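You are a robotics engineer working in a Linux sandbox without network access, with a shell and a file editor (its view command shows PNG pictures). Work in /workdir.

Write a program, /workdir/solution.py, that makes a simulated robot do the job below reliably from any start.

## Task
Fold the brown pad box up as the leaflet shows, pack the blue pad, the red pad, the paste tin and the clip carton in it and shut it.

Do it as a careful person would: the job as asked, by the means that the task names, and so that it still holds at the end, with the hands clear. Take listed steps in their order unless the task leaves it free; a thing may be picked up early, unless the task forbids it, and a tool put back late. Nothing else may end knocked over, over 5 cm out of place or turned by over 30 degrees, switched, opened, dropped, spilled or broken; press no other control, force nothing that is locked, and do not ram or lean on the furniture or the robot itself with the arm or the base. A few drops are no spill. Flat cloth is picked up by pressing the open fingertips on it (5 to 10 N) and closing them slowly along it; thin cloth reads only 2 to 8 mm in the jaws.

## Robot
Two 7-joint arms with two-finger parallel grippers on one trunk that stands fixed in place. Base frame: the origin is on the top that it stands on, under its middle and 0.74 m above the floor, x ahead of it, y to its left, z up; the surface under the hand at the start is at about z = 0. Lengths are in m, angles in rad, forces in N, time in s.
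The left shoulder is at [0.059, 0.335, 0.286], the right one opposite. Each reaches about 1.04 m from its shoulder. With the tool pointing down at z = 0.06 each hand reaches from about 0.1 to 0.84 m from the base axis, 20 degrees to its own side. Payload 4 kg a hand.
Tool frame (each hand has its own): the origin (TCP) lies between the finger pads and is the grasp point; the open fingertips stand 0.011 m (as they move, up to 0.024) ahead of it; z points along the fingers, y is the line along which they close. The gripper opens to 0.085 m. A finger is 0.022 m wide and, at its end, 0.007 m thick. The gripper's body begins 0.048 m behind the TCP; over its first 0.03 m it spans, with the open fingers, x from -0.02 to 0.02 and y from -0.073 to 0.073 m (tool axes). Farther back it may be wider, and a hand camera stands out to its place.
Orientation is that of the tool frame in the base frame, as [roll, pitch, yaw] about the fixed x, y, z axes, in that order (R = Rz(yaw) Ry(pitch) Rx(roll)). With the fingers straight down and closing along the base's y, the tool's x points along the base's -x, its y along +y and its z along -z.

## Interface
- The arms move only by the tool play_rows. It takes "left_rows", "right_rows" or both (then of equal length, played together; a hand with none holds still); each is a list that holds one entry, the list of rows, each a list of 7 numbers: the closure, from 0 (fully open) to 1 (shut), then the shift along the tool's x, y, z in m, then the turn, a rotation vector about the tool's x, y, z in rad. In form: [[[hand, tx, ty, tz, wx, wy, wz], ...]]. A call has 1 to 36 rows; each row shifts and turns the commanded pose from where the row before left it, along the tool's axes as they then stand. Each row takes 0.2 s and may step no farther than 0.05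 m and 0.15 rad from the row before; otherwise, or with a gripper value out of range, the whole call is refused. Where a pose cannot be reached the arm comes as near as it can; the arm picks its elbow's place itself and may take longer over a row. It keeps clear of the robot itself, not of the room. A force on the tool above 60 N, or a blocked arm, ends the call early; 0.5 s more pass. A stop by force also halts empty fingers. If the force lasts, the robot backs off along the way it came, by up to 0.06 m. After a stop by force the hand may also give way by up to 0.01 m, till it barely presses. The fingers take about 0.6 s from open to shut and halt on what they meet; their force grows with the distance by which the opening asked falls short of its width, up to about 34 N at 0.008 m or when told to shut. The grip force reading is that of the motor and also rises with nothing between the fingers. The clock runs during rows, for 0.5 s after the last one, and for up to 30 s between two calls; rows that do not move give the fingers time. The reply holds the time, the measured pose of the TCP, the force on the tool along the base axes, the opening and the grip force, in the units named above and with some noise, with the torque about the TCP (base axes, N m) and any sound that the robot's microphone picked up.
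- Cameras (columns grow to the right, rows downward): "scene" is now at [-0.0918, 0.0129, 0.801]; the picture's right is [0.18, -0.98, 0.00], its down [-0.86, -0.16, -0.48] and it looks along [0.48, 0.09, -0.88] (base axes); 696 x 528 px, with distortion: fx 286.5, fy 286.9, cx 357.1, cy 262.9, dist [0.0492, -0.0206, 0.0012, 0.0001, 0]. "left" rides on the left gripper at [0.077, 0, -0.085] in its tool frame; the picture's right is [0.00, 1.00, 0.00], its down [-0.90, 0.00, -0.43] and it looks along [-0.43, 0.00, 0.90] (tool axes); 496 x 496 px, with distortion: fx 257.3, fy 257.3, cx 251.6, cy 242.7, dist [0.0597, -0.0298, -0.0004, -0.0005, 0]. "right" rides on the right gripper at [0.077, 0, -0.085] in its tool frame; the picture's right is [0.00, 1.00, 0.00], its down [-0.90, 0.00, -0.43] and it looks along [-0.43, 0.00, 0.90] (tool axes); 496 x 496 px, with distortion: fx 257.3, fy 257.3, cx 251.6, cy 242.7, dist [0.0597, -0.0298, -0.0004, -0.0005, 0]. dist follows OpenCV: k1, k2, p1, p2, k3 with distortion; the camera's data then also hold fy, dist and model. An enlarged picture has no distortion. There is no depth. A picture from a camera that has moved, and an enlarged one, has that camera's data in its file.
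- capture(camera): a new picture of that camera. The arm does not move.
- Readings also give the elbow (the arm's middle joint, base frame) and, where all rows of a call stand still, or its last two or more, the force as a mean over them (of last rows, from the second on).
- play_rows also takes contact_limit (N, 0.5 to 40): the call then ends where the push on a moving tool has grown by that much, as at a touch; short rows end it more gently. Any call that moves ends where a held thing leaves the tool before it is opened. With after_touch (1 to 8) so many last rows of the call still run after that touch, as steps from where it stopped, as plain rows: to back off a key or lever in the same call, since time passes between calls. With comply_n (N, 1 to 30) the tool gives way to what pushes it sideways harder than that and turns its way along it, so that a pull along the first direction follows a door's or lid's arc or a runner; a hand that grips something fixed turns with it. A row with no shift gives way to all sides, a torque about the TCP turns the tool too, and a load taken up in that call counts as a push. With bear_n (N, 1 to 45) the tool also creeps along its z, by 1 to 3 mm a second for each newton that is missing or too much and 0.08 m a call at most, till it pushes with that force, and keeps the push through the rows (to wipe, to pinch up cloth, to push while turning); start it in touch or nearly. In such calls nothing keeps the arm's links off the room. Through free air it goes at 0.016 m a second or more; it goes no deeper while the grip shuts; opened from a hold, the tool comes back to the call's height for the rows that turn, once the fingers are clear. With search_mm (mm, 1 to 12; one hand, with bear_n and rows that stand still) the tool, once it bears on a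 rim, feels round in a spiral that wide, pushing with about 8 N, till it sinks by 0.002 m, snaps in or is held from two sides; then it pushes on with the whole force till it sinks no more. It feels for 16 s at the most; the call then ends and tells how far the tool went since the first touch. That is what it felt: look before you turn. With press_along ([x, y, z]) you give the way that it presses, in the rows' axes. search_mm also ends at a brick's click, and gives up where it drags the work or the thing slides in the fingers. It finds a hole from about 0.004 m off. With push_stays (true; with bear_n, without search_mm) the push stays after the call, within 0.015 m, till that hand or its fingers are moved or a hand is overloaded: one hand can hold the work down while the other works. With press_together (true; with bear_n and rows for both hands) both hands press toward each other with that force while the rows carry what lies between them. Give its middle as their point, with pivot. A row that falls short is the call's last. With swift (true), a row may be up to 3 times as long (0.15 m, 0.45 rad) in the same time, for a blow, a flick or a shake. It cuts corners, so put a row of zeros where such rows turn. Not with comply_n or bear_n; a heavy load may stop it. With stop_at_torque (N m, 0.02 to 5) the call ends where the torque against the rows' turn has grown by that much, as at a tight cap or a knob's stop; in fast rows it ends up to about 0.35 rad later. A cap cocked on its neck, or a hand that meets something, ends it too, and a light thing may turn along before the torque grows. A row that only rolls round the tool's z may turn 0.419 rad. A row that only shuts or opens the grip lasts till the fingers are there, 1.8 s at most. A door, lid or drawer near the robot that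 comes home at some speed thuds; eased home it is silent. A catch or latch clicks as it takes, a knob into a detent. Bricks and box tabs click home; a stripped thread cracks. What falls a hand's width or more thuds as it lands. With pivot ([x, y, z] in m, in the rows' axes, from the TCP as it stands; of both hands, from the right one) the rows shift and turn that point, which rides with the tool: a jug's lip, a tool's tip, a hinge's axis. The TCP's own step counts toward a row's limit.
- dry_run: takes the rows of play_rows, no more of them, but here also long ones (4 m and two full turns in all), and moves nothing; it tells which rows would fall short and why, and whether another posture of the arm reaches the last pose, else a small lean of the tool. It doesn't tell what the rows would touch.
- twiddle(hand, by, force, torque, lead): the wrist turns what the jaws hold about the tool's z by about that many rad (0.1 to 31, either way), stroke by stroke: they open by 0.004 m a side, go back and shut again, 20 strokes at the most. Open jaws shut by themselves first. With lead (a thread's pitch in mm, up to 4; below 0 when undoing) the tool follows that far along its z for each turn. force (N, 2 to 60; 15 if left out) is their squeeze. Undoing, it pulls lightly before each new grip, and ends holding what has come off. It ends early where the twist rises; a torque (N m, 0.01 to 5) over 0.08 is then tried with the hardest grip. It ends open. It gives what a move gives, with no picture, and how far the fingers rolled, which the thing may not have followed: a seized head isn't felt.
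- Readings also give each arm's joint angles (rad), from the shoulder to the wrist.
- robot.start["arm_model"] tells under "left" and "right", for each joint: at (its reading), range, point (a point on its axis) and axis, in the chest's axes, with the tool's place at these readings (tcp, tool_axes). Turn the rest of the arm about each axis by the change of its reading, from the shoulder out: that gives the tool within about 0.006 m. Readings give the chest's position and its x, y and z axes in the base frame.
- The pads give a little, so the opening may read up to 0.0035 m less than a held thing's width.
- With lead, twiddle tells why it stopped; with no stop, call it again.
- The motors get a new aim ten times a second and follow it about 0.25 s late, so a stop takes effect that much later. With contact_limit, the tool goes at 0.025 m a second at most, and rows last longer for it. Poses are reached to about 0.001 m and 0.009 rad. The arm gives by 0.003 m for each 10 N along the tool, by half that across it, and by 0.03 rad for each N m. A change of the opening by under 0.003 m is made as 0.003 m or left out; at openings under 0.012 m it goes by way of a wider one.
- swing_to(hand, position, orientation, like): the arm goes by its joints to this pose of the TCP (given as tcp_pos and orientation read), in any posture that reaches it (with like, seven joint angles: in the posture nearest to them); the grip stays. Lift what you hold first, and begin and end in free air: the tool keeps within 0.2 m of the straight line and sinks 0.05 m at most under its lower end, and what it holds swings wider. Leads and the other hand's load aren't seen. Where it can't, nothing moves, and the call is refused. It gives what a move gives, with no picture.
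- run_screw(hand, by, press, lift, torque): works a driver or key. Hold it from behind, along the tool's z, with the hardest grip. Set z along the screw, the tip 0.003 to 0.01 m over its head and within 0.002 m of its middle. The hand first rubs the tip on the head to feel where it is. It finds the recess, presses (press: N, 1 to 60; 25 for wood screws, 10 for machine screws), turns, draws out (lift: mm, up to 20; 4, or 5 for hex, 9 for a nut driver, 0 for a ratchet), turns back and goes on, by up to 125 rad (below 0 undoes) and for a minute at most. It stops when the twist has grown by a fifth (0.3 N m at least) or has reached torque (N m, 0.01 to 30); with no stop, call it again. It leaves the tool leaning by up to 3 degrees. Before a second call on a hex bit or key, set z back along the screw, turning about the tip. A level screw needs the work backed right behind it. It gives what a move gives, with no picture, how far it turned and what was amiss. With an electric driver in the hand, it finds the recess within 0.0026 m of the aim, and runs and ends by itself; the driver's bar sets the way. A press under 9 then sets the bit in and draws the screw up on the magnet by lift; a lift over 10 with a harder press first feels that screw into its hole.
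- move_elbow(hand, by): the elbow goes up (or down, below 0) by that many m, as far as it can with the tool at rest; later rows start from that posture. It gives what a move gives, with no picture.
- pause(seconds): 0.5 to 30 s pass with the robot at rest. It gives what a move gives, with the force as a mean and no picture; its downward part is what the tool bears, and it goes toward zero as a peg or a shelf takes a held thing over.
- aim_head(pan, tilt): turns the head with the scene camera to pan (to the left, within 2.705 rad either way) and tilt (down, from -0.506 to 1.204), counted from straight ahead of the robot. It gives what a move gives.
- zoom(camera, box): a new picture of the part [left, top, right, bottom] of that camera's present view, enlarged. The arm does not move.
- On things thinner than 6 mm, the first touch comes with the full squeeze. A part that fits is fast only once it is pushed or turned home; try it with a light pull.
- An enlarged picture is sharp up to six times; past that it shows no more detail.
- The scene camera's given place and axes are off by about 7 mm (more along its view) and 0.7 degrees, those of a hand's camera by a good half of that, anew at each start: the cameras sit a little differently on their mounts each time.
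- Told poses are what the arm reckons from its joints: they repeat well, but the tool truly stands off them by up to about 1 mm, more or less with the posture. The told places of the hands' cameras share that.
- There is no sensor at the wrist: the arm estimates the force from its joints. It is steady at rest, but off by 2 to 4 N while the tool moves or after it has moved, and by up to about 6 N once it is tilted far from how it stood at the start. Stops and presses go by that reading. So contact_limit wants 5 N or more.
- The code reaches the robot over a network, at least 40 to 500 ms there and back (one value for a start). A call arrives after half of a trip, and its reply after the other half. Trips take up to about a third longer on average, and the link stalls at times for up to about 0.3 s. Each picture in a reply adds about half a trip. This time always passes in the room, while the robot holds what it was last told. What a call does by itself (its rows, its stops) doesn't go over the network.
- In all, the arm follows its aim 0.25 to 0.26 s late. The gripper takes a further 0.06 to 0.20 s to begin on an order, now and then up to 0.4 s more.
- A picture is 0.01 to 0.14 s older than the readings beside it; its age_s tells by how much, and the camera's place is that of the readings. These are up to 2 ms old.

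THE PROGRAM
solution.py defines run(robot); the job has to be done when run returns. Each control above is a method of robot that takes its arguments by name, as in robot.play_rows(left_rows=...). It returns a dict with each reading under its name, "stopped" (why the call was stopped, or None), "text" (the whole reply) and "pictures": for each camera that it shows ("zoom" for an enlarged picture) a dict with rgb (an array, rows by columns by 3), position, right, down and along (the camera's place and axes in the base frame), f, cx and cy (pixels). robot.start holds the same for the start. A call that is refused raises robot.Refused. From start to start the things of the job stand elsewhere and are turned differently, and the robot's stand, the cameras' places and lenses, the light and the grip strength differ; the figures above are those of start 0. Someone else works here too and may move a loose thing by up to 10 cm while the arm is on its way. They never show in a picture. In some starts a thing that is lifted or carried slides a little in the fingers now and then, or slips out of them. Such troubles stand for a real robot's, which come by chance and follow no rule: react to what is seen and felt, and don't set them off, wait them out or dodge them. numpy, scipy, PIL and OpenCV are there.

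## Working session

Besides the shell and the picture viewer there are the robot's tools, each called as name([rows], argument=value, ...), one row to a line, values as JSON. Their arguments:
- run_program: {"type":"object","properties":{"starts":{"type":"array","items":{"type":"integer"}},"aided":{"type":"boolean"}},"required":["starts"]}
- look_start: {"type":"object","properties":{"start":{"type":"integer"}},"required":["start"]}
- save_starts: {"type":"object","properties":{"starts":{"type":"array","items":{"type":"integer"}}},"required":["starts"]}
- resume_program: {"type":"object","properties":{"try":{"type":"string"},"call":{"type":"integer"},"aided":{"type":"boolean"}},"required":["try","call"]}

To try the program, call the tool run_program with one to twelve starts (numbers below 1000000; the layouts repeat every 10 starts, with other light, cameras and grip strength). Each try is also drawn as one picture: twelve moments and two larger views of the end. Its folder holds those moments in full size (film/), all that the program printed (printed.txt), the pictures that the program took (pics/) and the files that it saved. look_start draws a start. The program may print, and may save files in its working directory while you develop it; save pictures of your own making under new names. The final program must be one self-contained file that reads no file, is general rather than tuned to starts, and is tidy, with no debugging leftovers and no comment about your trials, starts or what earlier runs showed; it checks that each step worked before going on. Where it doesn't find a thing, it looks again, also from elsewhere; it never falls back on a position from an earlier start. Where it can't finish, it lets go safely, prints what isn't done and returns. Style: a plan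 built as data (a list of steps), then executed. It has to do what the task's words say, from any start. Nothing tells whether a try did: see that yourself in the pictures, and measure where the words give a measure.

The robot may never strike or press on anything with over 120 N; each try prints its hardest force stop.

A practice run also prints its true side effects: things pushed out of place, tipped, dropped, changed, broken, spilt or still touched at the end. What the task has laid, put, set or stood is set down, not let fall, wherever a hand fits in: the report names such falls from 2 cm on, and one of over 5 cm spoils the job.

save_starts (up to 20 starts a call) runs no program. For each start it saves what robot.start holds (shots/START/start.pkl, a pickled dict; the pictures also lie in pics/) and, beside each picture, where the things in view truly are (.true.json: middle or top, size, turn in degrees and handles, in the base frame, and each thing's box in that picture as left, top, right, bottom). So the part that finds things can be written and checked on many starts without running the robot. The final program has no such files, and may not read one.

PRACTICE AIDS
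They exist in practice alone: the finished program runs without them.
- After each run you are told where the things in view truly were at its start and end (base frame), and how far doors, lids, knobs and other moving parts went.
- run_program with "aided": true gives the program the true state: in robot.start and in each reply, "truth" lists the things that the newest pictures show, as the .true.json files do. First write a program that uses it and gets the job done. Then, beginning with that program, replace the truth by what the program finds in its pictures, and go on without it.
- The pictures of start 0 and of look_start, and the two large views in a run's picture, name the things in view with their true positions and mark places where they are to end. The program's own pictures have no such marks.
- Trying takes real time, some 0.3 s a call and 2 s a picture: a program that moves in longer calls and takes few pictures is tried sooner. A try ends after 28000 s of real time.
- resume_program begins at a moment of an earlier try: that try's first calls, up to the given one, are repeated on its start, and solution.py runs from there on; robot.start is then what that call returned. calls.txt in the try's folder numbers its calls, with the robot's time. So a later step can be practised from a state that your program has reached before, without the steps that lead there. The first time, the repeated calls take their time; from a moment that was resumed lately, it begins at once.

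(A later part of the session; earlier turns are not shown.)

```bash
cd /workdir; cat src/a_geom.py
```

```text
"""Fold a die-cut mailer box, pack it and shut it with two arms."""
import itertools
import re
from collections import namedtuple

import cv2
import numpy as np
from scipy import fft, ndimage
from scipy.optimize import least_squares
from scipy.spatial import ConvexHull
from scipy.spatial.transform import Rotation

# ---------------------------------------------------------------- geometry

AHEAD, LEFT, UP = np.eye(3)
HANDS = ("left", "right")
OTHER = {"left": "right", "right": "left"}
rad = np.deg2rad
norm = np.linalg.norm


class Failed(Exception):
    """A step could not be done."""


class Stuck(Failed):
    """One try at a step went wrong."""


def unit(v):
    v = np.asarray(v, float)
    return v / np.maximum(norm(v, axis=-1, keepdims=True), 1e-12)


def turn(axis, angle):
    return Rotation.from_rotvec(unit(axis) * angle).as_matrix()


def about(axis, angles):
    """Rotations about one axis by many angles."""
    k = np.cross(np.eye(3), axis)
    angles = angles[..., None, None]
    return np.eye(3) + np.sin(angles) * k + (1 - np.cos(angles)) * (k @ k)


def wrap(angle):
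    return (angle + np.pi) % (2 * np.pi) - np.pi


def tool_axes(z, x):
    """Orientation with the fingers along z and the camera's side toward x."""
    z = unit(z)
    x = unit(x - z * (x @ z))
    return np.column_stack([x, np.cross(z, x), z])


def leaning(toward, degrees, camera):
    """Fingers down, the wrist tipped toward a level direction."""
    upright = tool_axes(-UP, camera)
    return turn(np.cross(UP, toward), rad(degrees)) @ upright


def level(angle):
    return np.array([np.cos(angle), np.sin(angle), 0.0])


def to_segment(points, a, b):
    along = np.clip((points - a) @ (b - a) / ((b - a) @ (b - a)), 0, 1)
    return norm(points - a - along[..., None] * (b - a), axis=-1)


def gap(centres, radii, others, other_radii):
    """Smallest gap between each set of spheres (..., n, 3) and some other spheres (m, 3)."""
    if not len(others) or not len(centres):
        return np.full(centres.shape[:-2], 1.0)
    a, b = centres.reshape(-1, 3).astype(np.float32), others.astype(np.float32)
    nearest = []
    for part in np.array_split(a, 1 + len(a) * len(b) // 200000):
        square = (part * part).sum(1)[:, None] + (b * b).sum(1) - 2 * part @ b.T
        nearest.append((np.sqrt(np.maximum(square, 0)) - np.float32(other_radii)).min(1))
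    return (np.concatenate(nearest).reshape(centres.shape[:-1]) - radii).min(-1)


def outside_by(hull, points):
    """How far points lie outside a level convex outline; below zero inside it."""
    return (points[..., :2] @ hull.equations[:, :2].T + hull.equations[:, 2]).max(-1)


def fill(outline, step):
    """Points along a convex outline and on a grid inside it."""
    outline = np.asarray(outline, float)
    points = [np.linspace(a, b, int(norm(b - a) / step) + 1, endpoint=False)
              for a, b in zip(outline, np.roll(outline, -1, 0))]
    low, high = outline.min(0), outline.max(0)
    axes = [np.linspace(a, b, int((b - a) / step) + 2)[1:-1] for a, b in zip(low, high)]
    points.append(np.array(list(itertools.product(*axes))).reshape(-1, 2))
    return np.vstack(points)


# ---------------------------------------------------------------- the box
# Flat coordinates of the blank: v toward the front wall, u to the left, from the middle of the base.

CARD, WALL_TOP = 0.003, 0.0465
Panel = namedtuple("Panel", "parent hinge out outline")


def strip(v0, u0, v1, u1):
    return [(v0, -u0), (v1, -u1), (v1, u1), (v0, u0)]


def blank_panels():
    panels = {
        "base": Panel(None, (0, 0), (1, 0), strip(-0.064, 0.119, 0.064, 0.119)),
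        "front": Panel("base", (0.064, 0), (1, 0), strip(0.064, 0.12, 0.1075, 0.12)),
        "rim": Panel("front", (0.1075, 0), (1, 0), strip(0.1075, 0.116, 0.1137, 0.116)),
        "inner": Panel("rim", (0.1137, 0), (1, 0), strip(0.1137, 0.116, 0.1545, 0.113)),
        "back": Panel("base", (-0.064, 0), (-1, 0), strip(-0.064, 0.119, -0.107, 0.119)),
        "lid": Panel("back", (-0.107, 0), (-1, 0), strip(-0.107, 0.1145, -0.2245, 0.1145)),
        "tuck": Panel("lid", (-0.2245, 0), (-1, 0), strip(-0.2245, 0.109, -0.259, 0.098)),
    }
    for name, s in (("left", 1), ("right", -1)):
        def mirrored(*corners):
            return [(v, s * u) for v, u in corners]
        side = name + " side"
        panels[side] = Panel("base", (0, s * 0.119), (0, s), mirrored(
            (-0.061, 0.119), (0.061, 0.119), (0.061, 0.161), (-0.061, 0.161)))
        panels[name + " front ear"] = Panel(side, (0.061, s * 0.119), (1, 0), mirrored(
            (0.061, 0.122), (0.116, 0.122), (0.116, 0.15), (0.096, 0.1595), (0.061, 0.1595)))
        panels[name + " back ear"] = Panel(side, (-0.061, s * 0.119), (-1, 0), mirrored(
            (-0.061, 0.122), (-0.1105, 0.122), (-0.1105, 0.15), (-0.09, 0.1595), (-0.061, 0.1595)))
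        panels[name + " wing"] = Panel("lid", (-0.1775, s * 0.1145), (0, s), mirrored(
            (-0.112, 0.1145), (-0.217, 0.1145), (-0.2035, 0.149), (-0.151, 0.149), (-0.135, 0.141), (-0.121, 0.1285)))
    return panels


PANELS = blank_panels()
PANEL_POINTS = {name: fill(panel.outline, 0.02) for name, panel in PANELS.items()}


def apart(a, b):
    """How far two places of the box differ, as the way that its corners would have to go."""
    return norm(a[..., :2] - b[..., :2], axis=-1) + 0.2 * np.abs(wrap(a[..., 2] - b[..., 2]))


def scattered(points, places):
    """Points of the box, for many places of it."""
    return points @ np.swapaxes(about(UP, places[..., 2]), -1, -2) + places[..., None, :] * [1, 1, 0]


class Box:
    """Where the box lies (x, y, heading of its front) and how far each crease is folded, in degrees."""

    def __init__(self, place, folds=None):
        self.place = np.array(place, float)
        self.folds = dict(dict.fromkeys(PANELS, 0.0), **(folds or {}))

    def moved(self, place):
        return Box(place, self.folds)

    def folded(self, folds):
        return Box(self.place, dict(self.folds, **folds))

    def frame(self, name="base"):
        """Rotation and shift that take a panel's flat coordinates to the robot's base frame."""
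        panel = PANELS[name]
        if panel.parent is None:
            return turn(UP, self.place[2]), np.array([self.place[0], self.place[1], 0.0])
        rotation, shift = self.frame(panel.parent)
        hinge = np.array([*panel.hinge, CARD / 2])
        fold = turn(np.cross([*panel.out, 0], UP), rad(self.folds[name]))
        return rotation @ fold, shift + rotation @ (hinge - fold @ hinge)

    def at(self, v, u, z=0.0, name="base"):
        rotation, shift = self.frame(name)
        return rotation @ np.array([v, u, z]) + shift

    def way(self, v, u, z=0.0, name="base"):
        return self.frame(name)[0] @ np.array([v, u, z], float)

    def local(self, point):
        rotation, shift = self.frame()
        return (point - shift) @ rotation

    def spread(self, name, flat, z=CARD / 2):
        rotation, shift = self.frame(name)
        return np.column_stack([flat, np.full(len(flat), z)]) @ rotation.T + shift

    def points(self, without=()):
        return np.vstack([self.spread(name, flat) for name, flat in PANEL_POINTS.items() if name not in without])

    def standing(self, without=()):
        points = self.points(without)
        return points[points[:, 2] > 0.008]
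```

```bash
cd /workdir; sed -n '/^== 6/,/^== 9/p' runs/081_start167/printed.txt | grep -v "THING\|refused\|room" | cut -c1-200 | head -90; cat dev/top.py
```

```text
== 6 crease the top of the front wall #270
  costs ['1.3', '1.3', '1.3']
   right z[ 0.    0.47 -0.88] x[-1.  0.  0.] 0 c0.7 left z[-0.   -0.26 -0.97] x[ 0.   1.  -0.3] (-0.04, 0) c0.6
  sett1349 lS82 rS81 lfe73 rfe73 lbe83 rbe81 | lag [0 0 0] F [-1  1  0] w0 | -0.224 -0.278 -44 #278 450s
  foll1460 lS82 rS81 lfe73 rfe73 lbe83 rbe81 | lag [8 0 2] F [24 -3  7] w0 | -0.230 -0.277 -44 #285 456s
  foll1460 R2 I2 lS82 rS81 lfe73 rfe73 lbe83 rbe81 | lag [9 0 0] F [25 -4  1] w0 | -0.234 -0.274 -43 #286 457s
  foll1460 F1 R2 I2 lS82 rS81 lfe73 rfe73 lbe83 rbe81 | lag [7 0 0] F [18 -3  2] w0 | -0.234 -0.274 -43 #287 458s
  foll1460 F4 R6 I6 lS82 rS81 lfe73 rfe73 lbe83 rbe81 | lag [6 0 0] F [18 -1  4] w0 | -0.234 -0.274 -43 #288 459s
  foll1460 F10 R9 I8 lS82 rS81 lfe73 rfe73 lbe83 rbe81 | lag [4 0 0] F [14 -1  3] w0 | -0.234 -0.274 -43 #289 460s
  foll1460 F6 R32 I15 lS82 rS81 lfe73 rfe73 lbe83 rbe81 | lag [4 0 1] F [12 -2  6] w0 | -0.234 -0.274 -43 #290 462s
   beyond -0.003
  foll1460 R11 lS82 rS81 lfe73 rfe73 lbe83 rbe81 | lag [0 0 0] F [2 0 2] w0 | -0.234 -0.275 -43 #291 463s
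  foll1460 F9 R34 I102 lS82 rS81 lfe77 rfe77 lbe83 rbe81 | lag [2 0 2] F [6 1 3] w0 | -0.234 -0.275 -43 #292 466s
  foll1460 R15 I51 lS82 rS82 lfe77 rfe73 lbe83 rbe81 | lag [0 0 0] F [-2  0  1] w0 | -0.234 -0.275 -43 #293 468s
   SEE 0.79 err [-0.6 -0.3 -0.1] moved 0.011 | [15, 50, 0] 340 | [65, 0, -4] 327 | [64, 0, -4] 327 | [15, 51, 0] 342 #298
  REST    R15 I51 lS82 rS82 lfe73 rfe73 lbe83 rbe81 | lag [0 0 0] F [ 2 -1  2] w0 | -0.229 -0.275 -43 #298 470s
== 7 raise the front wall #298
  costs ['2.3', '2.3', '2.4']
   right z[ 0.    0.26 -0.97] x[-0.  -1.  -0.3] -0.06 c0.5 left z[-0.   -0.26 -0.97] x[-1.  0. -0.] (-0.02, 0.025) c0.6
  sett1349 R15 I51 lS82 rS82 lfe73 rfe73 lbe83 rbe81 | lag [ 0  0 -1] F [1 0 0] w0 | -0.229 -0.275 -43 #306 492s
  work1591 R15 I51 lS82 rS82 lfe73 rfe73 lbe83 rbe81 | lag [0 1 0] F [ 1 -1  3] w56 | -0.230 -0.276 -43 #313 498s
  work1592 R21 I70 lS82 rS82 lfe73 rfe73 lbe83 rbe81 | lag [ 4 -1  0] F [12 -2  2] w3 | -0.231 -0.276 -43 #314 500s
  work1593 F93 R10 I4 lS77 rS76 lfe101 rfe101 lbe83 rbe81 | lag [ 3 -1  4] F [ 8 -5 11] w3 | -0.231 -0.276 -43 #315 504s
  work1594 F59 R13 I27 lS77 rS76 lfe80 rfe80 lbe83 rbe81 | lag [ 1 -1  3] F [ 4 -4  7] w3 | -0.231 -0.276 -43 #316 505s
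   SEE 0.76 err [-0.6 -0.4 -0.5] moved 0.002 | [41, -3, 53] 394 #322
  REST    F44 R14 I28 lS77 rS76 lfe74 rfe73 lbe83 rbe81 | lag [0 0 0] F [-1  0  0] w41 | -0.230 -0.275 -43 #322 508s
== 8 roll it over the ears till its tabs sit in the slots #322
  costs ['1.8', '1.9', '1.9']
   right z[ 0.    0.47 -0.88] x[-0.  -0.9 -0.5] -0.03 c0.9 left z[-0.18 -0.18 -0.97] x[-0.7  0.7 -0. ] (-0.045, 0.03) c0.5
  sett1349 F44 R14 I28 lS77 rS76 lfe74 rfe73 lbe83 rbe81 | lag [ 0  0 -1] F [1 1 1] w0 | -0.230 -0.275 -43 #331 525s
  work1675 F44 R14 I28 lS77 rS76 lfe73 rfe73 lbe83 rbe81 | lag [0 0 0] F [ 0 -3  2] w85 | -0.231 -0.277 -43 #338 531s
  work1677 F61 R14 I28 lS75 rS74 lfe80 rfe79 lbe83 rbe81 | lag [1 0 0] F [ 4 -1  1] w85 | -0.231 -0.277 -43 #339 532s
  work1677 F92 R14 I28 lS75 rS74 lfe96 rfe96 lbe83 rbe81 | lag [ 2  0 -1] F [10  0 -3] w85 | -0.232 -0.278 -43 #340 534s
  work1677 F86 R10 I44 lS74 rS73 lfe88 rfe88 lbe83 rbe81 | lag [ 3 -1  2] F [ 6 -5  6] w50 | -0.233 -0.277 -44 #341 536s
  work1677 F82 R7 I69 lS74 rS73 lfe87 rfe87 lbe83 rbe81 | lag [ 3 -1  3] F [12 -2 10] w46 | -0.233 -0.277 -44 #342 538s
  work1677 F84 R6 I81 lS74 rS74 lfe90 rfe92 lbe83 rbe81 | lag [0 0 8] F [ 3 -1 29] w43 | -0.234 -0.277 -44 #343 540s
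  work1677 F85 R6 I87 lS76 rS76 lfe92 rfe94 lbe83 rbe81 | lag [-2  0 15] F [-1  2 44] w42 | -0.234 -0.278 -44 #344 542s
  work1677 F90 R7 I94 lS80 rS80 lfe98 rfe100 lbe83 rbe81 | lag [-6 -1 18] F [-8  2 51] w43 | -0.234 -0.278 -44 #345 543s
  work1678 F87 R12 I120 lS86 rS86 lfe89 rfe89 lbe83 rbe81 | lag [-4 -1  0] F [-8  1  1] w35 | -0.233 -0.279 -43 #346 545s
  work1683 F87 R11 I121 lS86 rS86 lfe89 rfe89 lbe83 rbe81 | lag [-6 -1 -1] F [-11   2   1] w35 | -0.231 -0.282 -43 #347 546s
  work1683 F88 R12 I123 lS86 rS86 lfe89 rfe89 lbe83 rbe81 | lag [-6  2 -2] F [-15   5   0] w34 | -0.229 -0.287 -42 #348 548s
  work1683 F88 R12 I124 lS87 rS87 lfe89 rfe89 lbe83 rbe81 | lag [-8  4 -3] F [-20   9   0] w33 | -0.227 -0.291 -42 #349 549s
  work1683 F88 R13 I125 lS87 rS87 lfe89 rfe89 lbe83 rbe81 | lag [-9  4 -3] F [-21   9   1] w32 | -0.224 -0.297 -42 #350 551s
  work1683 F88 R12 I127 lS88 rS88 lfe89 rfe89 lbe83 rbe81 | lag [-10   5  -2] F [-20  10   1] w31 | -0.222 -0.302 -42 #351 552s
  work1683 F89 R14 I130 lS88 rS88 lfe89 rfe89 lbe83 rbe81 | lag [-9  4 -2] F [-20  11   3] w28 | -0.220 -0.307 -43 #352 554s
  work1686 F91 R29 I132 B2 lS89 rS89 lfe90 rfe90 lbe82 rbe81 | lag [ 7 -7  0] F [ 18 -13   3] w20 | -0.229 -0.291 -43 #353 556s
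   SEE 0.71 err [-0.8 -0.1 -0.5] moved 0.015 | [89, 84, 101] 312 | [89, 84, 101] 310 #360
  REST    F49 R15 I77 lS85 rS84 lfe83 rfe82 lbe82 rbe81 | lag [ 0 -1 -1] F [ 2 -2  0] w85 | -0.228 -0.290 -43 #360 561s
== 9 fold the left wing of the lid up #360
import glob,re,sys,numpy as np
for f in sorted(sum([glob.glob(f'/workdir/runs/{r}*/printed.txt') for r in sys.argv[1:]],[])):
    t=open(f).read()
    m=re.search(r'== 6.*?REST[^\n]*',t,re.S)
    if not m: continue
    out=[];p0=None
    for l in m[0].split('\n'):
        if 'lag [' in l:
            g=lambda k:(re.search(r' '+k+r'(-?\d+)',l.split('|')[0]) or [0,'0'])[1]
            p=np.array(l.split('|')[2].split()[:3],float)
            if p0 is None: p0=p
            d=(p-p0)[:2]@[np.cos(np.radians(p0[2])),np.sin(np.radians(p0[2]))]*1000
            out.append((f"{g('F')}/{g('R')}/{g('I')}",round(d)))
        if 'beyond' in l: b=l.split()[-1][:7]
    if len(out)<4: continue
    z=re.search(r'z\[([^\]]*)\].*?z\[([^\]]*)\].*?(\([^)]*\))',m[0])
    print(f.split('/')[3][:3],f.split('/')[3][-3:],' '.join(o[0] for o in out[-7:]),'| slid',out[-4][1],'b',b,'|',' '.join(z[2].split()),z[3])
```

```bash
cd /workdir; ls runs | sed 's/_.*//' | sort | uniq -c | tail -22 | tr '\n' ';'; echo; python3 dev/top.py 06 07 08 | tail -60 | cut -c1-170
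```

```text
      6 058;      1 059;      6 060;      1 061;      6 062;      6 065;      1 066;      1 067;      6 068;      6 069;      2 070;      1 071;      1 072;      1 073;      1 074;      6 075;      1 076;      1 077;      5 078;      1 079;      1 080;     10 081;
060 t33 3/7/6 3/16/15 3/37/15 0/14/0 12/113/12 0/56/4 0/56/4 | slid -8 b -0.003 | -0. -0.26 -0.97 (-0.04, 0)
060 t34 3/9/8 0/23/17 0/50/20 0/21/6 8/123/14 0/62/6 0/62/6 | slid 2 b 0.00013 | 0. 0. -1. (-0.04, -0.035)
060 t43 2/8/7 4/15/14 2/41/15 0/16/2 8/124/10 0/64/3 0/64/3 | slid -1 b -0.0003 | 0. 0. -1. (-0.04, 0.035)
060 t45 3/8/8 0/22/15 0/47/16 0/20/3 8/125/11 0/64/4 0/63/4 | slid -2 b -0.003 | -0. -0.26 -0.97 (-0.04, 0.035)
060 t52 4/8/7 5/15/14 0/49/15 0/20/2 9/120/10 0/60/2 0/60/2 | slid 2 b 0.00237 | 0. 0. -1. (-0.04, -0.035)
060 t57 3/8/8 0/22/15 0/47/16 0/19/3 8/125/11 0/63/4 0/63/4 | slid 0 b -0.0011 | -0. -0.26 -0.97 (-0.04, 0)
062 t34 2/10/10 0/25/17 0/50/21 0/21/6 8/120/15 0/60/7 0/60/7 | slid 2 b -0.0006 | 0. 0. -1. (-0.04, -0.035)
062 t44 3/8/8 0/25/15 0/51/15 0/12/-3 5/128/10 1/66/1 1/66/1 | slid 2 b -0.003 | 0. 0. -1. (-0.04, 0)
062 t46 4/7/6 5/15/14 0/49/16 0/21/2 9/120/11 0/62/3 0/61/3 | slid 2 b 0.00134 | 0. 0. -1. (-0.04, -0.035)
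062 t48 2/5/5 3/13/13 0/44/15 0/17/1 8/124/10 0/63/3 0/63/3 | slid -4 b -0.003 | 0.18 -0.18 -0.97 (-0.04, 0)
062 t52 4/8/7 4/17/15 0/47/15 0/18/0 9/121/10 0/61/2 0/61/2 | slid 2 b 0.00159 | 0. 0. -1. (-0.04, -0.035)
065 100 2/10/9 0/23/22 0/23/52 0/8/23 0/18/118 0/4/46 0/6/46 | slid 2 b 0.00064 | 0. 0. -1. (-0.04, -0.035)
065 107 2/8/8 0/21/15 0/46/16 0/19/3 8/126/10 0/64/4 0/64/4 | slid 1 b -0.0011 | -0. -0.26 -0.97 (-0.04, 0)
065 115 3/6/6 3/15/14 2/41/15 0/16/1 12/112/14 1/56/6 0/56/6 | slid -9 b -0.003 | -0.18 -0.18 -0.97 (-0.04, 0)
065 116 3/8/8 3/19/15 0/51/15 0/22/0 8/124/9 0/62/1 0/62/1 | slid 2 b 0.00215 | 0. 0. -1. (-0.04, -0.035)
065 124 3/10/10 0/24/18 0/48/21 0/20/6 8/120/15 0/61/7 0/61/7 | slid 2 b -4.6700 | 0. 0. -1. (-0.04, -0.035)
065 t49 3/9/8 0/26/15 0/52/15 0/22/2 8/126/10 0/64/3 0/64/3 | slid 2 b 0.00029 | 0. 0. -1. (-0.04, -0.035)
067 100 3/9/8 8/13/12 0/49/16 0/20/0 9/122/10 0/62/3 0/62/3 | slid 2 b 0.003 | 0. 0. -1. (-0.04, -0.035)
068 103 3/7/6 8/11/10 2/41/15 0/16/1 9/122/10 0/62/3 0/62/3 | slid 1 b 0.00280 | -0. -0.26 -0.97 (-0.04, 0)
068 109 3/9/9 8/13/12 2/46/15 0/13/0 9/124/8 1/63/2 0/63/1 | slid 2 b 0.00046 | 0.18 -0.18 -0.97 (-0.04, -0.035)
068 118 4/6/6 8/11/10 2/42/15 0/16/0 8/123/9 0/63/1 0/63/1 | slid 1 b 0.00205 | 0. 0. -1. (-0.04, 0.035)
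068 122 4/7/6 8/11/10 3/42/15 0/16/0 8/125/9 0/63/1 0/63/1 | slid 2 b 0.003 | 0. 0. -1. (-0.04, -0.035)
068 131 4/7/7 8/12/11 0/16/-1 0/16/-1 9/120/9 0/62/2 0/62/2 | slid 3 b 0.00229 | 0. 0. -1. (-0.04, -0.035)
068 139 4/8/7 9/11/10 2/44/15 0/18/0 9/121/9 0/61/1 0/61/1 | slid 1 b 0.003 | 0. 0. -1. (-0.04, -0.035)
070 200 2/9/9 8/12/12 1/47/15 0/18/0 9/122/10 0/62/2 0/62/2 | slid 1 b 0.00024 | 0.18 -0.18 -0.97 (-0.04, -0.035)
070 203 4/6/6 9/10/9 5/34/15 0/12/0 8/122/12 0/61/5 0/61/5 | slid 1 b 0.00264 | -0. -0.26 -0.97 (-0.04, 0)
075 140 5/6/5 9/10/9 4/36/16 0/13/1 8/125/10 0/64/3 0/64/3 | slid 2 b 0.003 | 0. 0. -1. (-0.04, -0.035)
075 141 3/8/8 9/12/11 4/40/15 0/14/0 8/123/9 1/62/1 1/62/1 | slid 3 b 0.00229 | 0.26 -0. -0.97 (-0.04, -0.035)
075 143 4/6/5 8/10/9 2/41/15 0/16/0 8/124/9 0/63/1 0/63/1 | slid 1 b 0.00223 | -0. -0.26 -0.97 (-0.04, 0)
075 145 4/6/6 8/11/10 2/42/15 0/17/0 8/123/9 0/63/1 0/62/1 | slid 1 b 0.00216 | -0. -0.26 -0.97 (-0.04, 0)
075 147 4/7/6 9/10/10 2/41/15 0/16/1 8/122/10 0/62/2 0/62/2 | slid 0 b 0.00239 | -0. -0.26 -0.97 (-0.04, 0)
075 148 4/6/6 8/11/10 3/38/15 0/15/1 8/123/10 0/62/2 0/62/2 | slid 1 b 0.00293 | 0. 0. -1. (-0.04, 0.035)
078 152 5/6/6 8/12/11 1/44/15 0/18/0 8/124/8 0/64/1 0/64/1 | slid 2 b 0.003 | 0. 0. -1. (-0.04, -0.035)
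078 155 4/6/6 7/12/11 0/16/0 0/11/0 11/115/12 1/57/5 0/57/5 | slid -8 b -0.003 | -0.18 -0.18 -0.97 (-0.04, 0)
078 156 4/6/6 8/12/11 2/45/15 0/18/2 8/123/10 0/63/3 0/63/3 | slid 2 b 0.003 | 0. 0. -1. (-0.04, -0.035)
078 158 4/6/6 8/11/10 4/38/15 0/14/1 8/122/10 0/62/3 0/61/2 | slid 1 b 0.00214 | 0. 0. -1. (-0.04, 0.035)
081 161 3/8/8 8/12/11 2/44/15 0/16/0 9/122/9 0/62/1 0/62/1 | slid 2 b 0.00099 | 0.26 -0. -0.97 (-0.04, -0.035)
081 162 5/7/6 9/12/11 4/46/14 0/19/0 10/120/9 0/60/1 0/60/1 | slid -9 b -0.0028 | -0. -0.26 -0.97 (-0.04, 0)
081 163 1/9/8 7/12/11 0/43/16 0/17/3 8/122/11 0/61/4 0/61/4 | slid 1 b 0.00220 | -0. -0.26 -0.97 (-0.04, 0)
081 164 5/6/5 9/10/9 6/35/15 0/13/0 8/124/9 0/63/1 0/63/1 | slid 2 b 0.003 | 0. 0. -1. (-0.04, -0.035)
081 165 4/6/6 8/11/10 2/39/15 0/15/0 8/124/9 0/63/1 0/63/1 | slid 1 b 0.00269 | -0. -0.26 -0.97 (-0.04, 0)
081 166 4/6/6 8/12/11 2/44/15 0/18/1 8/124/9 0/63/2 0/63/2 | slid 4 b 0.003 | 0. 0. -1. (-0.04, -0.035)
081 167 4/6/6 10/9/8 6/32/15 0/11/0 9/34/102 0/15/51 0/15/51 | slid -9 b -0.003 | -0. -0.26 -0.97 (-0.04, 0)
081 168 4/6/5 10/9/8 5/34/15 0/12/0 9/120/12 0/61/4 0/61/4 | slid 2 b 0.00292 | 0. 0. -1. (-0.04, 0.035)
```

```bash
cd /workdir; for s in 164 161; do echo ---- $s; sed -n '/^== 17/,$p' runs/081_start$s/printed.txt | grep -v "THING\|refused\|room\|packed" | cut -c1-170 | sed -n '1,75p' | grep -n "" | sed -n '20,75p'; done
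```

```text
---- 164
20:   AGAIN
21:   REMEDY Reopen
22:  costs ['0.6', '0.7', '0.7']
23:   right z[-0.5   0.   -0.87] x[-0. -1.  0.] 0 c0.6
24:   SEE 0.54 err [-6.5 -2.9  2.5] moved 0.017 #662
25:   SEE 0.54 err [-6.5 -3.   2.4] moved 0.017 #665
26:   SEE 0.56 err [-9.1  0.8 -0.6] moved 0.010 #670
27:  costs ['0.9', '0.9', '0.9']
28:   right z[-0.5   0.   -0.87] x[-0. -1.  0.] 0 c0.9
29:   SEE 0.56 err [-10.3  -1.5   0. ] moved 0.005 #676
30:  perf1722 B51 L44 T42 | lag [0 0 0] F [ 0  0 -1] w0 | 0.402 -0.221 -45 #677 975s
31:  perf1723 B2 L9 T42 | lag [ 0  0 -1] F [ 2 -1 -2] w0 | 0.402 -0.221 -45 #679 985s
32:   SEE 0.76 err [-1.8 -1.1 -0.6] moved 0.010 | [12, 10, 44, 100, 98] 328 | [12, 11, 42, 100, 99] 331 #683
33:  REST    B9 L13 T42 | lag [-1  0 -1] F [ 2  0 -1] w0 | 0.402 -0.221 -45 #683 986s
34:   REMEDY RaiseBack
35:slide [ 0.4   -0.22   5.493] -> [ 0.375 -0.2    5.498] [('left', (-0.03, -0.119, 0.03))]
36:   SEE 0.74 err [-2.7 -1.5 -0.7] moved 0.001 #691
37:  perf1941 B9 L13 T42 | lag [1 0 0] F [-2  1  1] w30 | 0.402 -0.221 -45 #692 1008s
38:  perf1943 B9 L13 T42 | lag [0 0 0] F [3 1 0] w3 | 0.378 -0.204 -46 #694 1012s
39:slide [ 0.376 -0.203  5.468] -> [ 0.375 -0.2    5.498] [('left', (-0.03, -0.119, 0.03))]
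40:   SEE 0.73 err [-2.1 -0.9 -0.8] moved 0.001 #705
41:  perf1941 B9 L13 T42 | lag [0 0 0] F [1 1 2] w30 | 0.378 -0.204 -46 #706 1021s
42:  perf1943 B9 L13 T42 | lag [0 0 1] F [-1  0  2] w3 | 0.378 -0.204 -46 #708 1025s
43:   SEE 0.74 err [-1.7 -1.2 -0.8] moved 0.009 #713
44:slide [ 0.376 -0.203  5.467] -> [ 0.375 -0.2    5.498] [('left', (-0.03, -0.119, 0.03))]
45:   SEE 0.73 err [-1.7 -1.2 -0.8] moved 0.000 #719
46:  perf1941 B9 L13 T42 | lag [0 0 0] F [1 2 2] w30 | 0.378 -0.203 -46 #720 1034s
47:  perf1943 B9 L13 T42 | lag [0 0 0] F [3 1 0] w3 | 0.379 -0.204 -46 #722 1038s
48:   SEE 0.72 err [-2.9 -1.1 -0.7] moved 0.009 #727
49:slide [ 0.376 -0.203  5.468] -> [ 0.375 -0.2    5.498] [('left', (-0.03, -0.119, 0.03))]
50:   SEE 0.72 err [-2.5 -1.1 -0.7] moved 0.000 #733
51:  perf1941 B9 L13 T42 | lag [1 1 0] F [1 2 2] w30 | 0.379 -0.204 -46 #734 1047s
52:  perf1943 B9 L13 T42 | lag [0 1 0] F [0 2 3] w3 | 0.380 -0.204 -46 #736 1051s
53:   SEE 0.73 err [-2.5 -1.3 -0.3] moved 0.008 #741
54:slide [ 0.377 -0.203  5.475] -> [ 0.375 -0.2    5.498] [('left', (-0.03, -0.119, 0.03))]
55:   SEE 0.74 err [-2.7 -1.6 -0.3] moved 0.000 #747
56:  perf1941 B9 L13 T42 | lag [0 0 0] F [-1  2  3] w30 | 0.380 -0.204 -46 #748 1060s
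57:  perf1943 B9 L14 T42 | lag [1 0 0] F [-1  3  1] w3 | 0.379 -0.204 -46 #750 1063s
58:   SEE 0.73 err [-1.9 -1.  -0.5] moved 0.009 #755
59:slide [ 0.377 -0.203  5.472] -> [ 0.375 -0.2    5.498] [('left', (-0.03, -0.119, 0.03))]
60:  perf1941 B9 L14 T42 | lag [0 0 0] F [2 2 2] w30 | 0.379 -0.204 -46 #762 1072s
61:  perf1943 B9 L14 T42 | lag [0 0 0] F [2 4 3] w3 | 0.379 -0.204 -46 #764 1076s
62:slide [ 0.377 -0.203  5.473] -> [ 0.375 -0.2    5.498] [('left', (-0.03, -0.119, 0.03))]
63:  perf1941 B9 L14 T42 | lag [0 0 1] F [1 1 3] w30 | 0.379 -0.204 -46 #776 1085s
64:  perf1943 B9 L14 T42 | lag [0 0 1] F [4 1 1] w3 | 0.379 -0.204 -46 #778 1089s
65:   SEE 0.73 err [-2.1 -1.2 -0.5] moved 0.009 #783
66:slide [ 0.377 -0.203  5.471] -> [ 0.375 -0.2    5.498] [('left', (-0.03, -0.119, 0.03))]
67:   SEE 0.75 err [-2.1 -1.1 -0.5] moved 0.000 #789
68:  perf1941 B9 L14 T42 | lag [0 0 0] F [1 3 1] w30 | 0.379 -0.204 -46 #790 1097s
69:  perf1943 B9 L14 T42 | lag [0 0 0] F [2 2 1] w3 | 0.379 -0.204 -46 #792 1101s
70:   SEE 0.74 err [-2.1 -1.1 -0.5] moved 0.009 #797
71:  costs ['2.0', '2.1', '2.1']
72:   right z[ 0.57 -0.11 -0.81] x[0.8 0.1 0.6] -1 c1.2 left z[-0.   -0.26 -0.97] x[ 1. -0.  0.] (-0.04, 0) c0.5
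73:  sett1349 B9 L14 T42 | lag [1 1 4] F [-2  4  9] w0 | 0.379 -0.204 -46 #805 1123s
74:  work1591 L5 T42 | lag [0 0 0] F [ 2 -1  1] w46 | 0.380 -0.206 -47 #811 1129s
75:  work1592 L5 T42 | lag [ 0 -2  0] F [ 2 -5  1] w3 | 0.380 -0.207 -47 #812 1132s
---- 161
20:   REMEDY Reopen
21:  costs ['0.6', '0.7', '0.7']
22:   right z[-0.5   0.   -0.87] x[-0. -1.  0.] 0 c0.6
23:   SEE 0.52 err [-4.  -1.9  2.2] moved 0.012 #617
24:   SEE 0.51 err [-3.8 -1.9  2.1] moved 0.012 #620
25:   SEE 0.57 err [-5.2 -0.2  2.3] moved 0.014 #626
26:  costs ['0.9', '0.9', '0.9']
27:   right z[-0.5   0.   -0.87] x[-0. -1.  0.] 0 c0.9
28:   SEE 0.56 err [-3.9 -0.2  2.6] moved 0.002 #632
29:  perf1722 B51 L44 T43 | lag [0 0 0] F [0 1 2] w0 | 0.401 -0.219 -43 #633 881s
30:  perf1723 B2 L9 T43 | lag [0 1 0] F [0 1 0] w0 | 0.401 -0.219 -43 #635 891s
31:   SEE 0.76 err [-0.4 -0.  -0.1] moved 0.013 | [10, 13, 44, 101, 96] 338 | [10, 14, 48, 98, 97] 349 #639
32:  REST    B9 L13 T43 | lag [-1  0 -1] F [-1  2  1] w0 | 0.401 -0.219 -43 #639 892s
33:   REMEDY RaiseBack
34:slide [ 0.401 -0.219  5.527] -> [ 0.375 -0.2    5.498] [('left', (-0.03, -0.119, 0.03))]
35:   SEE 0.71 err [-2.1 -0.8 -0. ] moved 0.002 #647
36:  perf1941 B9 L13 T43 | lag [0 0 0] F [0 1 1] w30 | 0.401 -0.219 -43 #648 913s
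37:  perf1943 B9 L13 T43 | lag [0 0 0] F [ 3  1 -2] w3 | 0.375 -0.202 -46 #650 917s
38:  costs ['2.1', '2.1', '2.2']
39:   right z[ 0.57 -0.11 -0.81] x[0.8 0.1 0.6] -1 c1.3 left z[-0.   -0.26 -0.97] x[ 1. -0.  0.] (-0.04, 0) c0.5
40:  sett1349 B10 L13 T43 | lag [0 0 4] F [-4  0  8] w0 | 0.375 -0.202 -46 #663 938s
41:  work1591 L5 T43 | lag [0 0 0] F [ 1 -2  1] w46 | 0.376 -0.204 -46 #669 944s
42:  work1592 B1 L5 T43 | lag [0 0 1] F [ 2 -3  1] w3 | 0.377 -0.205 -47 #670 947s
43:  work1593 B67 T43 | lag [-2  0 -1] F [-4 -3 -4] w3 | 0.377 -0.205 -47 #671 950s
44:  work1594 B41 L3 T43 | lag [ 0  0 -1] F [ 2 -4 -3] w3 | 0.378 -0.206 -47 #672 952s
45:   SEE 0.77 err [ 0.5 -0.1  0.3] moved 0.005 | [17, 15, 43, 99, 95] 358 | [17, 15, 42, 94, 96] 351 | [28, 0, 48, 100, 97] 329 #678
46:  REST    B19 L12 T43 | lag [-1  0  1] F [0 0 1] w41 | 0.378 -0.206 -46 #678 956s
47:  costs ['1.5', '1.6', '1.6']
48:   left z[ 0.17  0.   -0.98] x[-1.   0.  -0.2] 0 c0.6 right z[-0.5  -0.22 -0.84] x[-0.  -1.   0.3] 0 c0.9
49:  sett1780 B19 L12 T43 | lag [0 0 0] F [1 1 0] w0 | 0.378 -0.206 -46 #687 980s
50:  brin1791 B19 L12 T43 | lag [0 0 0] F [0 1 1] w0 | 0.378 -0.206 -46 #690 984s
51:  brin1792 B64 L63 T44 | lag [-1 -1  0] F [0 1 0] w0 | 0.378 -0.206 -46 #691 989s
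52:  stan1844 B66 L61 T44 | lag [0 1 0] F [0 0 0] w0 | 0.378 -0.206 -46 #692 990s
53:  brin1795 B70 L66 T44 | lag [ 5  0 36] F [-14   6  52] w0 | 0.378 -0.206 -46 #693 992s
54:   SEE 0.54 err [-5.5  0.7  0.6] moved 0.006 #696
55:  take1851 B80 L66 T70 | lag [-1  1  1] F [2 1 3] w0 | 0.378 -0.206 -46 #697 998s
56:  brin1800 B81 L66 T70 | lag [0 0 1] F [ 0  1 -1] w0 | 0.378 -0.206 -46 #698 1000s
57:  tuck1805 B81 L65 T70 | lag [-2  0  0] F [-3  0 -1] w0 | 0.378 -0.206 -46 #699 1002s
58:  tuck1808 B82 L66 T82 | lag [0 0 2] F [3 2 4] w0 | 0.378 -0.206 -46 #700 1003s
59:  tuck1808 B82 L66 T94 | lag [1 0 2] F [ 4 -1  4] w0 | 0.378 -0.206 -46 #701 1004s
60:  tuck1808 B82 L67 T107 | lag [1 0 2] F [6 2 4] w0 | 0.378 -0.206 -46 #702 1005s
61:  tuck1808 B83 L70 T111 | lag [2 0 2] F [6 1 5] w0 | 0.378 -0.206 -46 #703 1006s
62:  tuck1808 B84 L74 T114 | lag [2 0 1] F [5 0 4] w0 | 0.378 -0.206 -46 #704 1007s
63:  tuck1808 B84 L74 T114 | lag [2 0 1] F [5 0 2] w0 | 0.377 -0.206 -46 #705 1008s
64:  tuck1811 B86 L81 T91 | lag [0 0 4] F [0 1 5] w0 | 0.371 -0.200 -46 #707 1010s
65:  tuck1814 B87 L92 T87 | lag [2 0 4] F [ 2 -1  4] w0 | 0.371 -0.200 -46 #709 1013s
66:  tuck1815 B87 L92 T87 | lag [-1 -1  1] F [ 0  0 -1] w0 | 0.371 -0.200 -46 #710 1014s
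67:   SEE 0.72 err [1.5 1.  0.1] moved 0.004 | [87, 93, 87, 97, 97] 295 | [87, 93, 113, 97, 85] 315 | [87, 93, 62, 97, 97] 298 | [87, 93, 113, 89, 79] 314 #715
68:  REST    B87 L92 T87 | lag [0 0 1] F [-1  1 -2] w0 | 0.371 -0.200 -46 #715 1016s
69:  END     F89 R81 I98 B87 L92 T87 lS92 rS92 lfe90 rfe90 lbe89 rbe89 lW95 rW94 | lag [0 0 0] F [0 0 0] w0 | 0.371 -0.200 -46 #720 1046s
70:--------------------------------------------------------------------------------------------------------------------------------------------------------------------------
```

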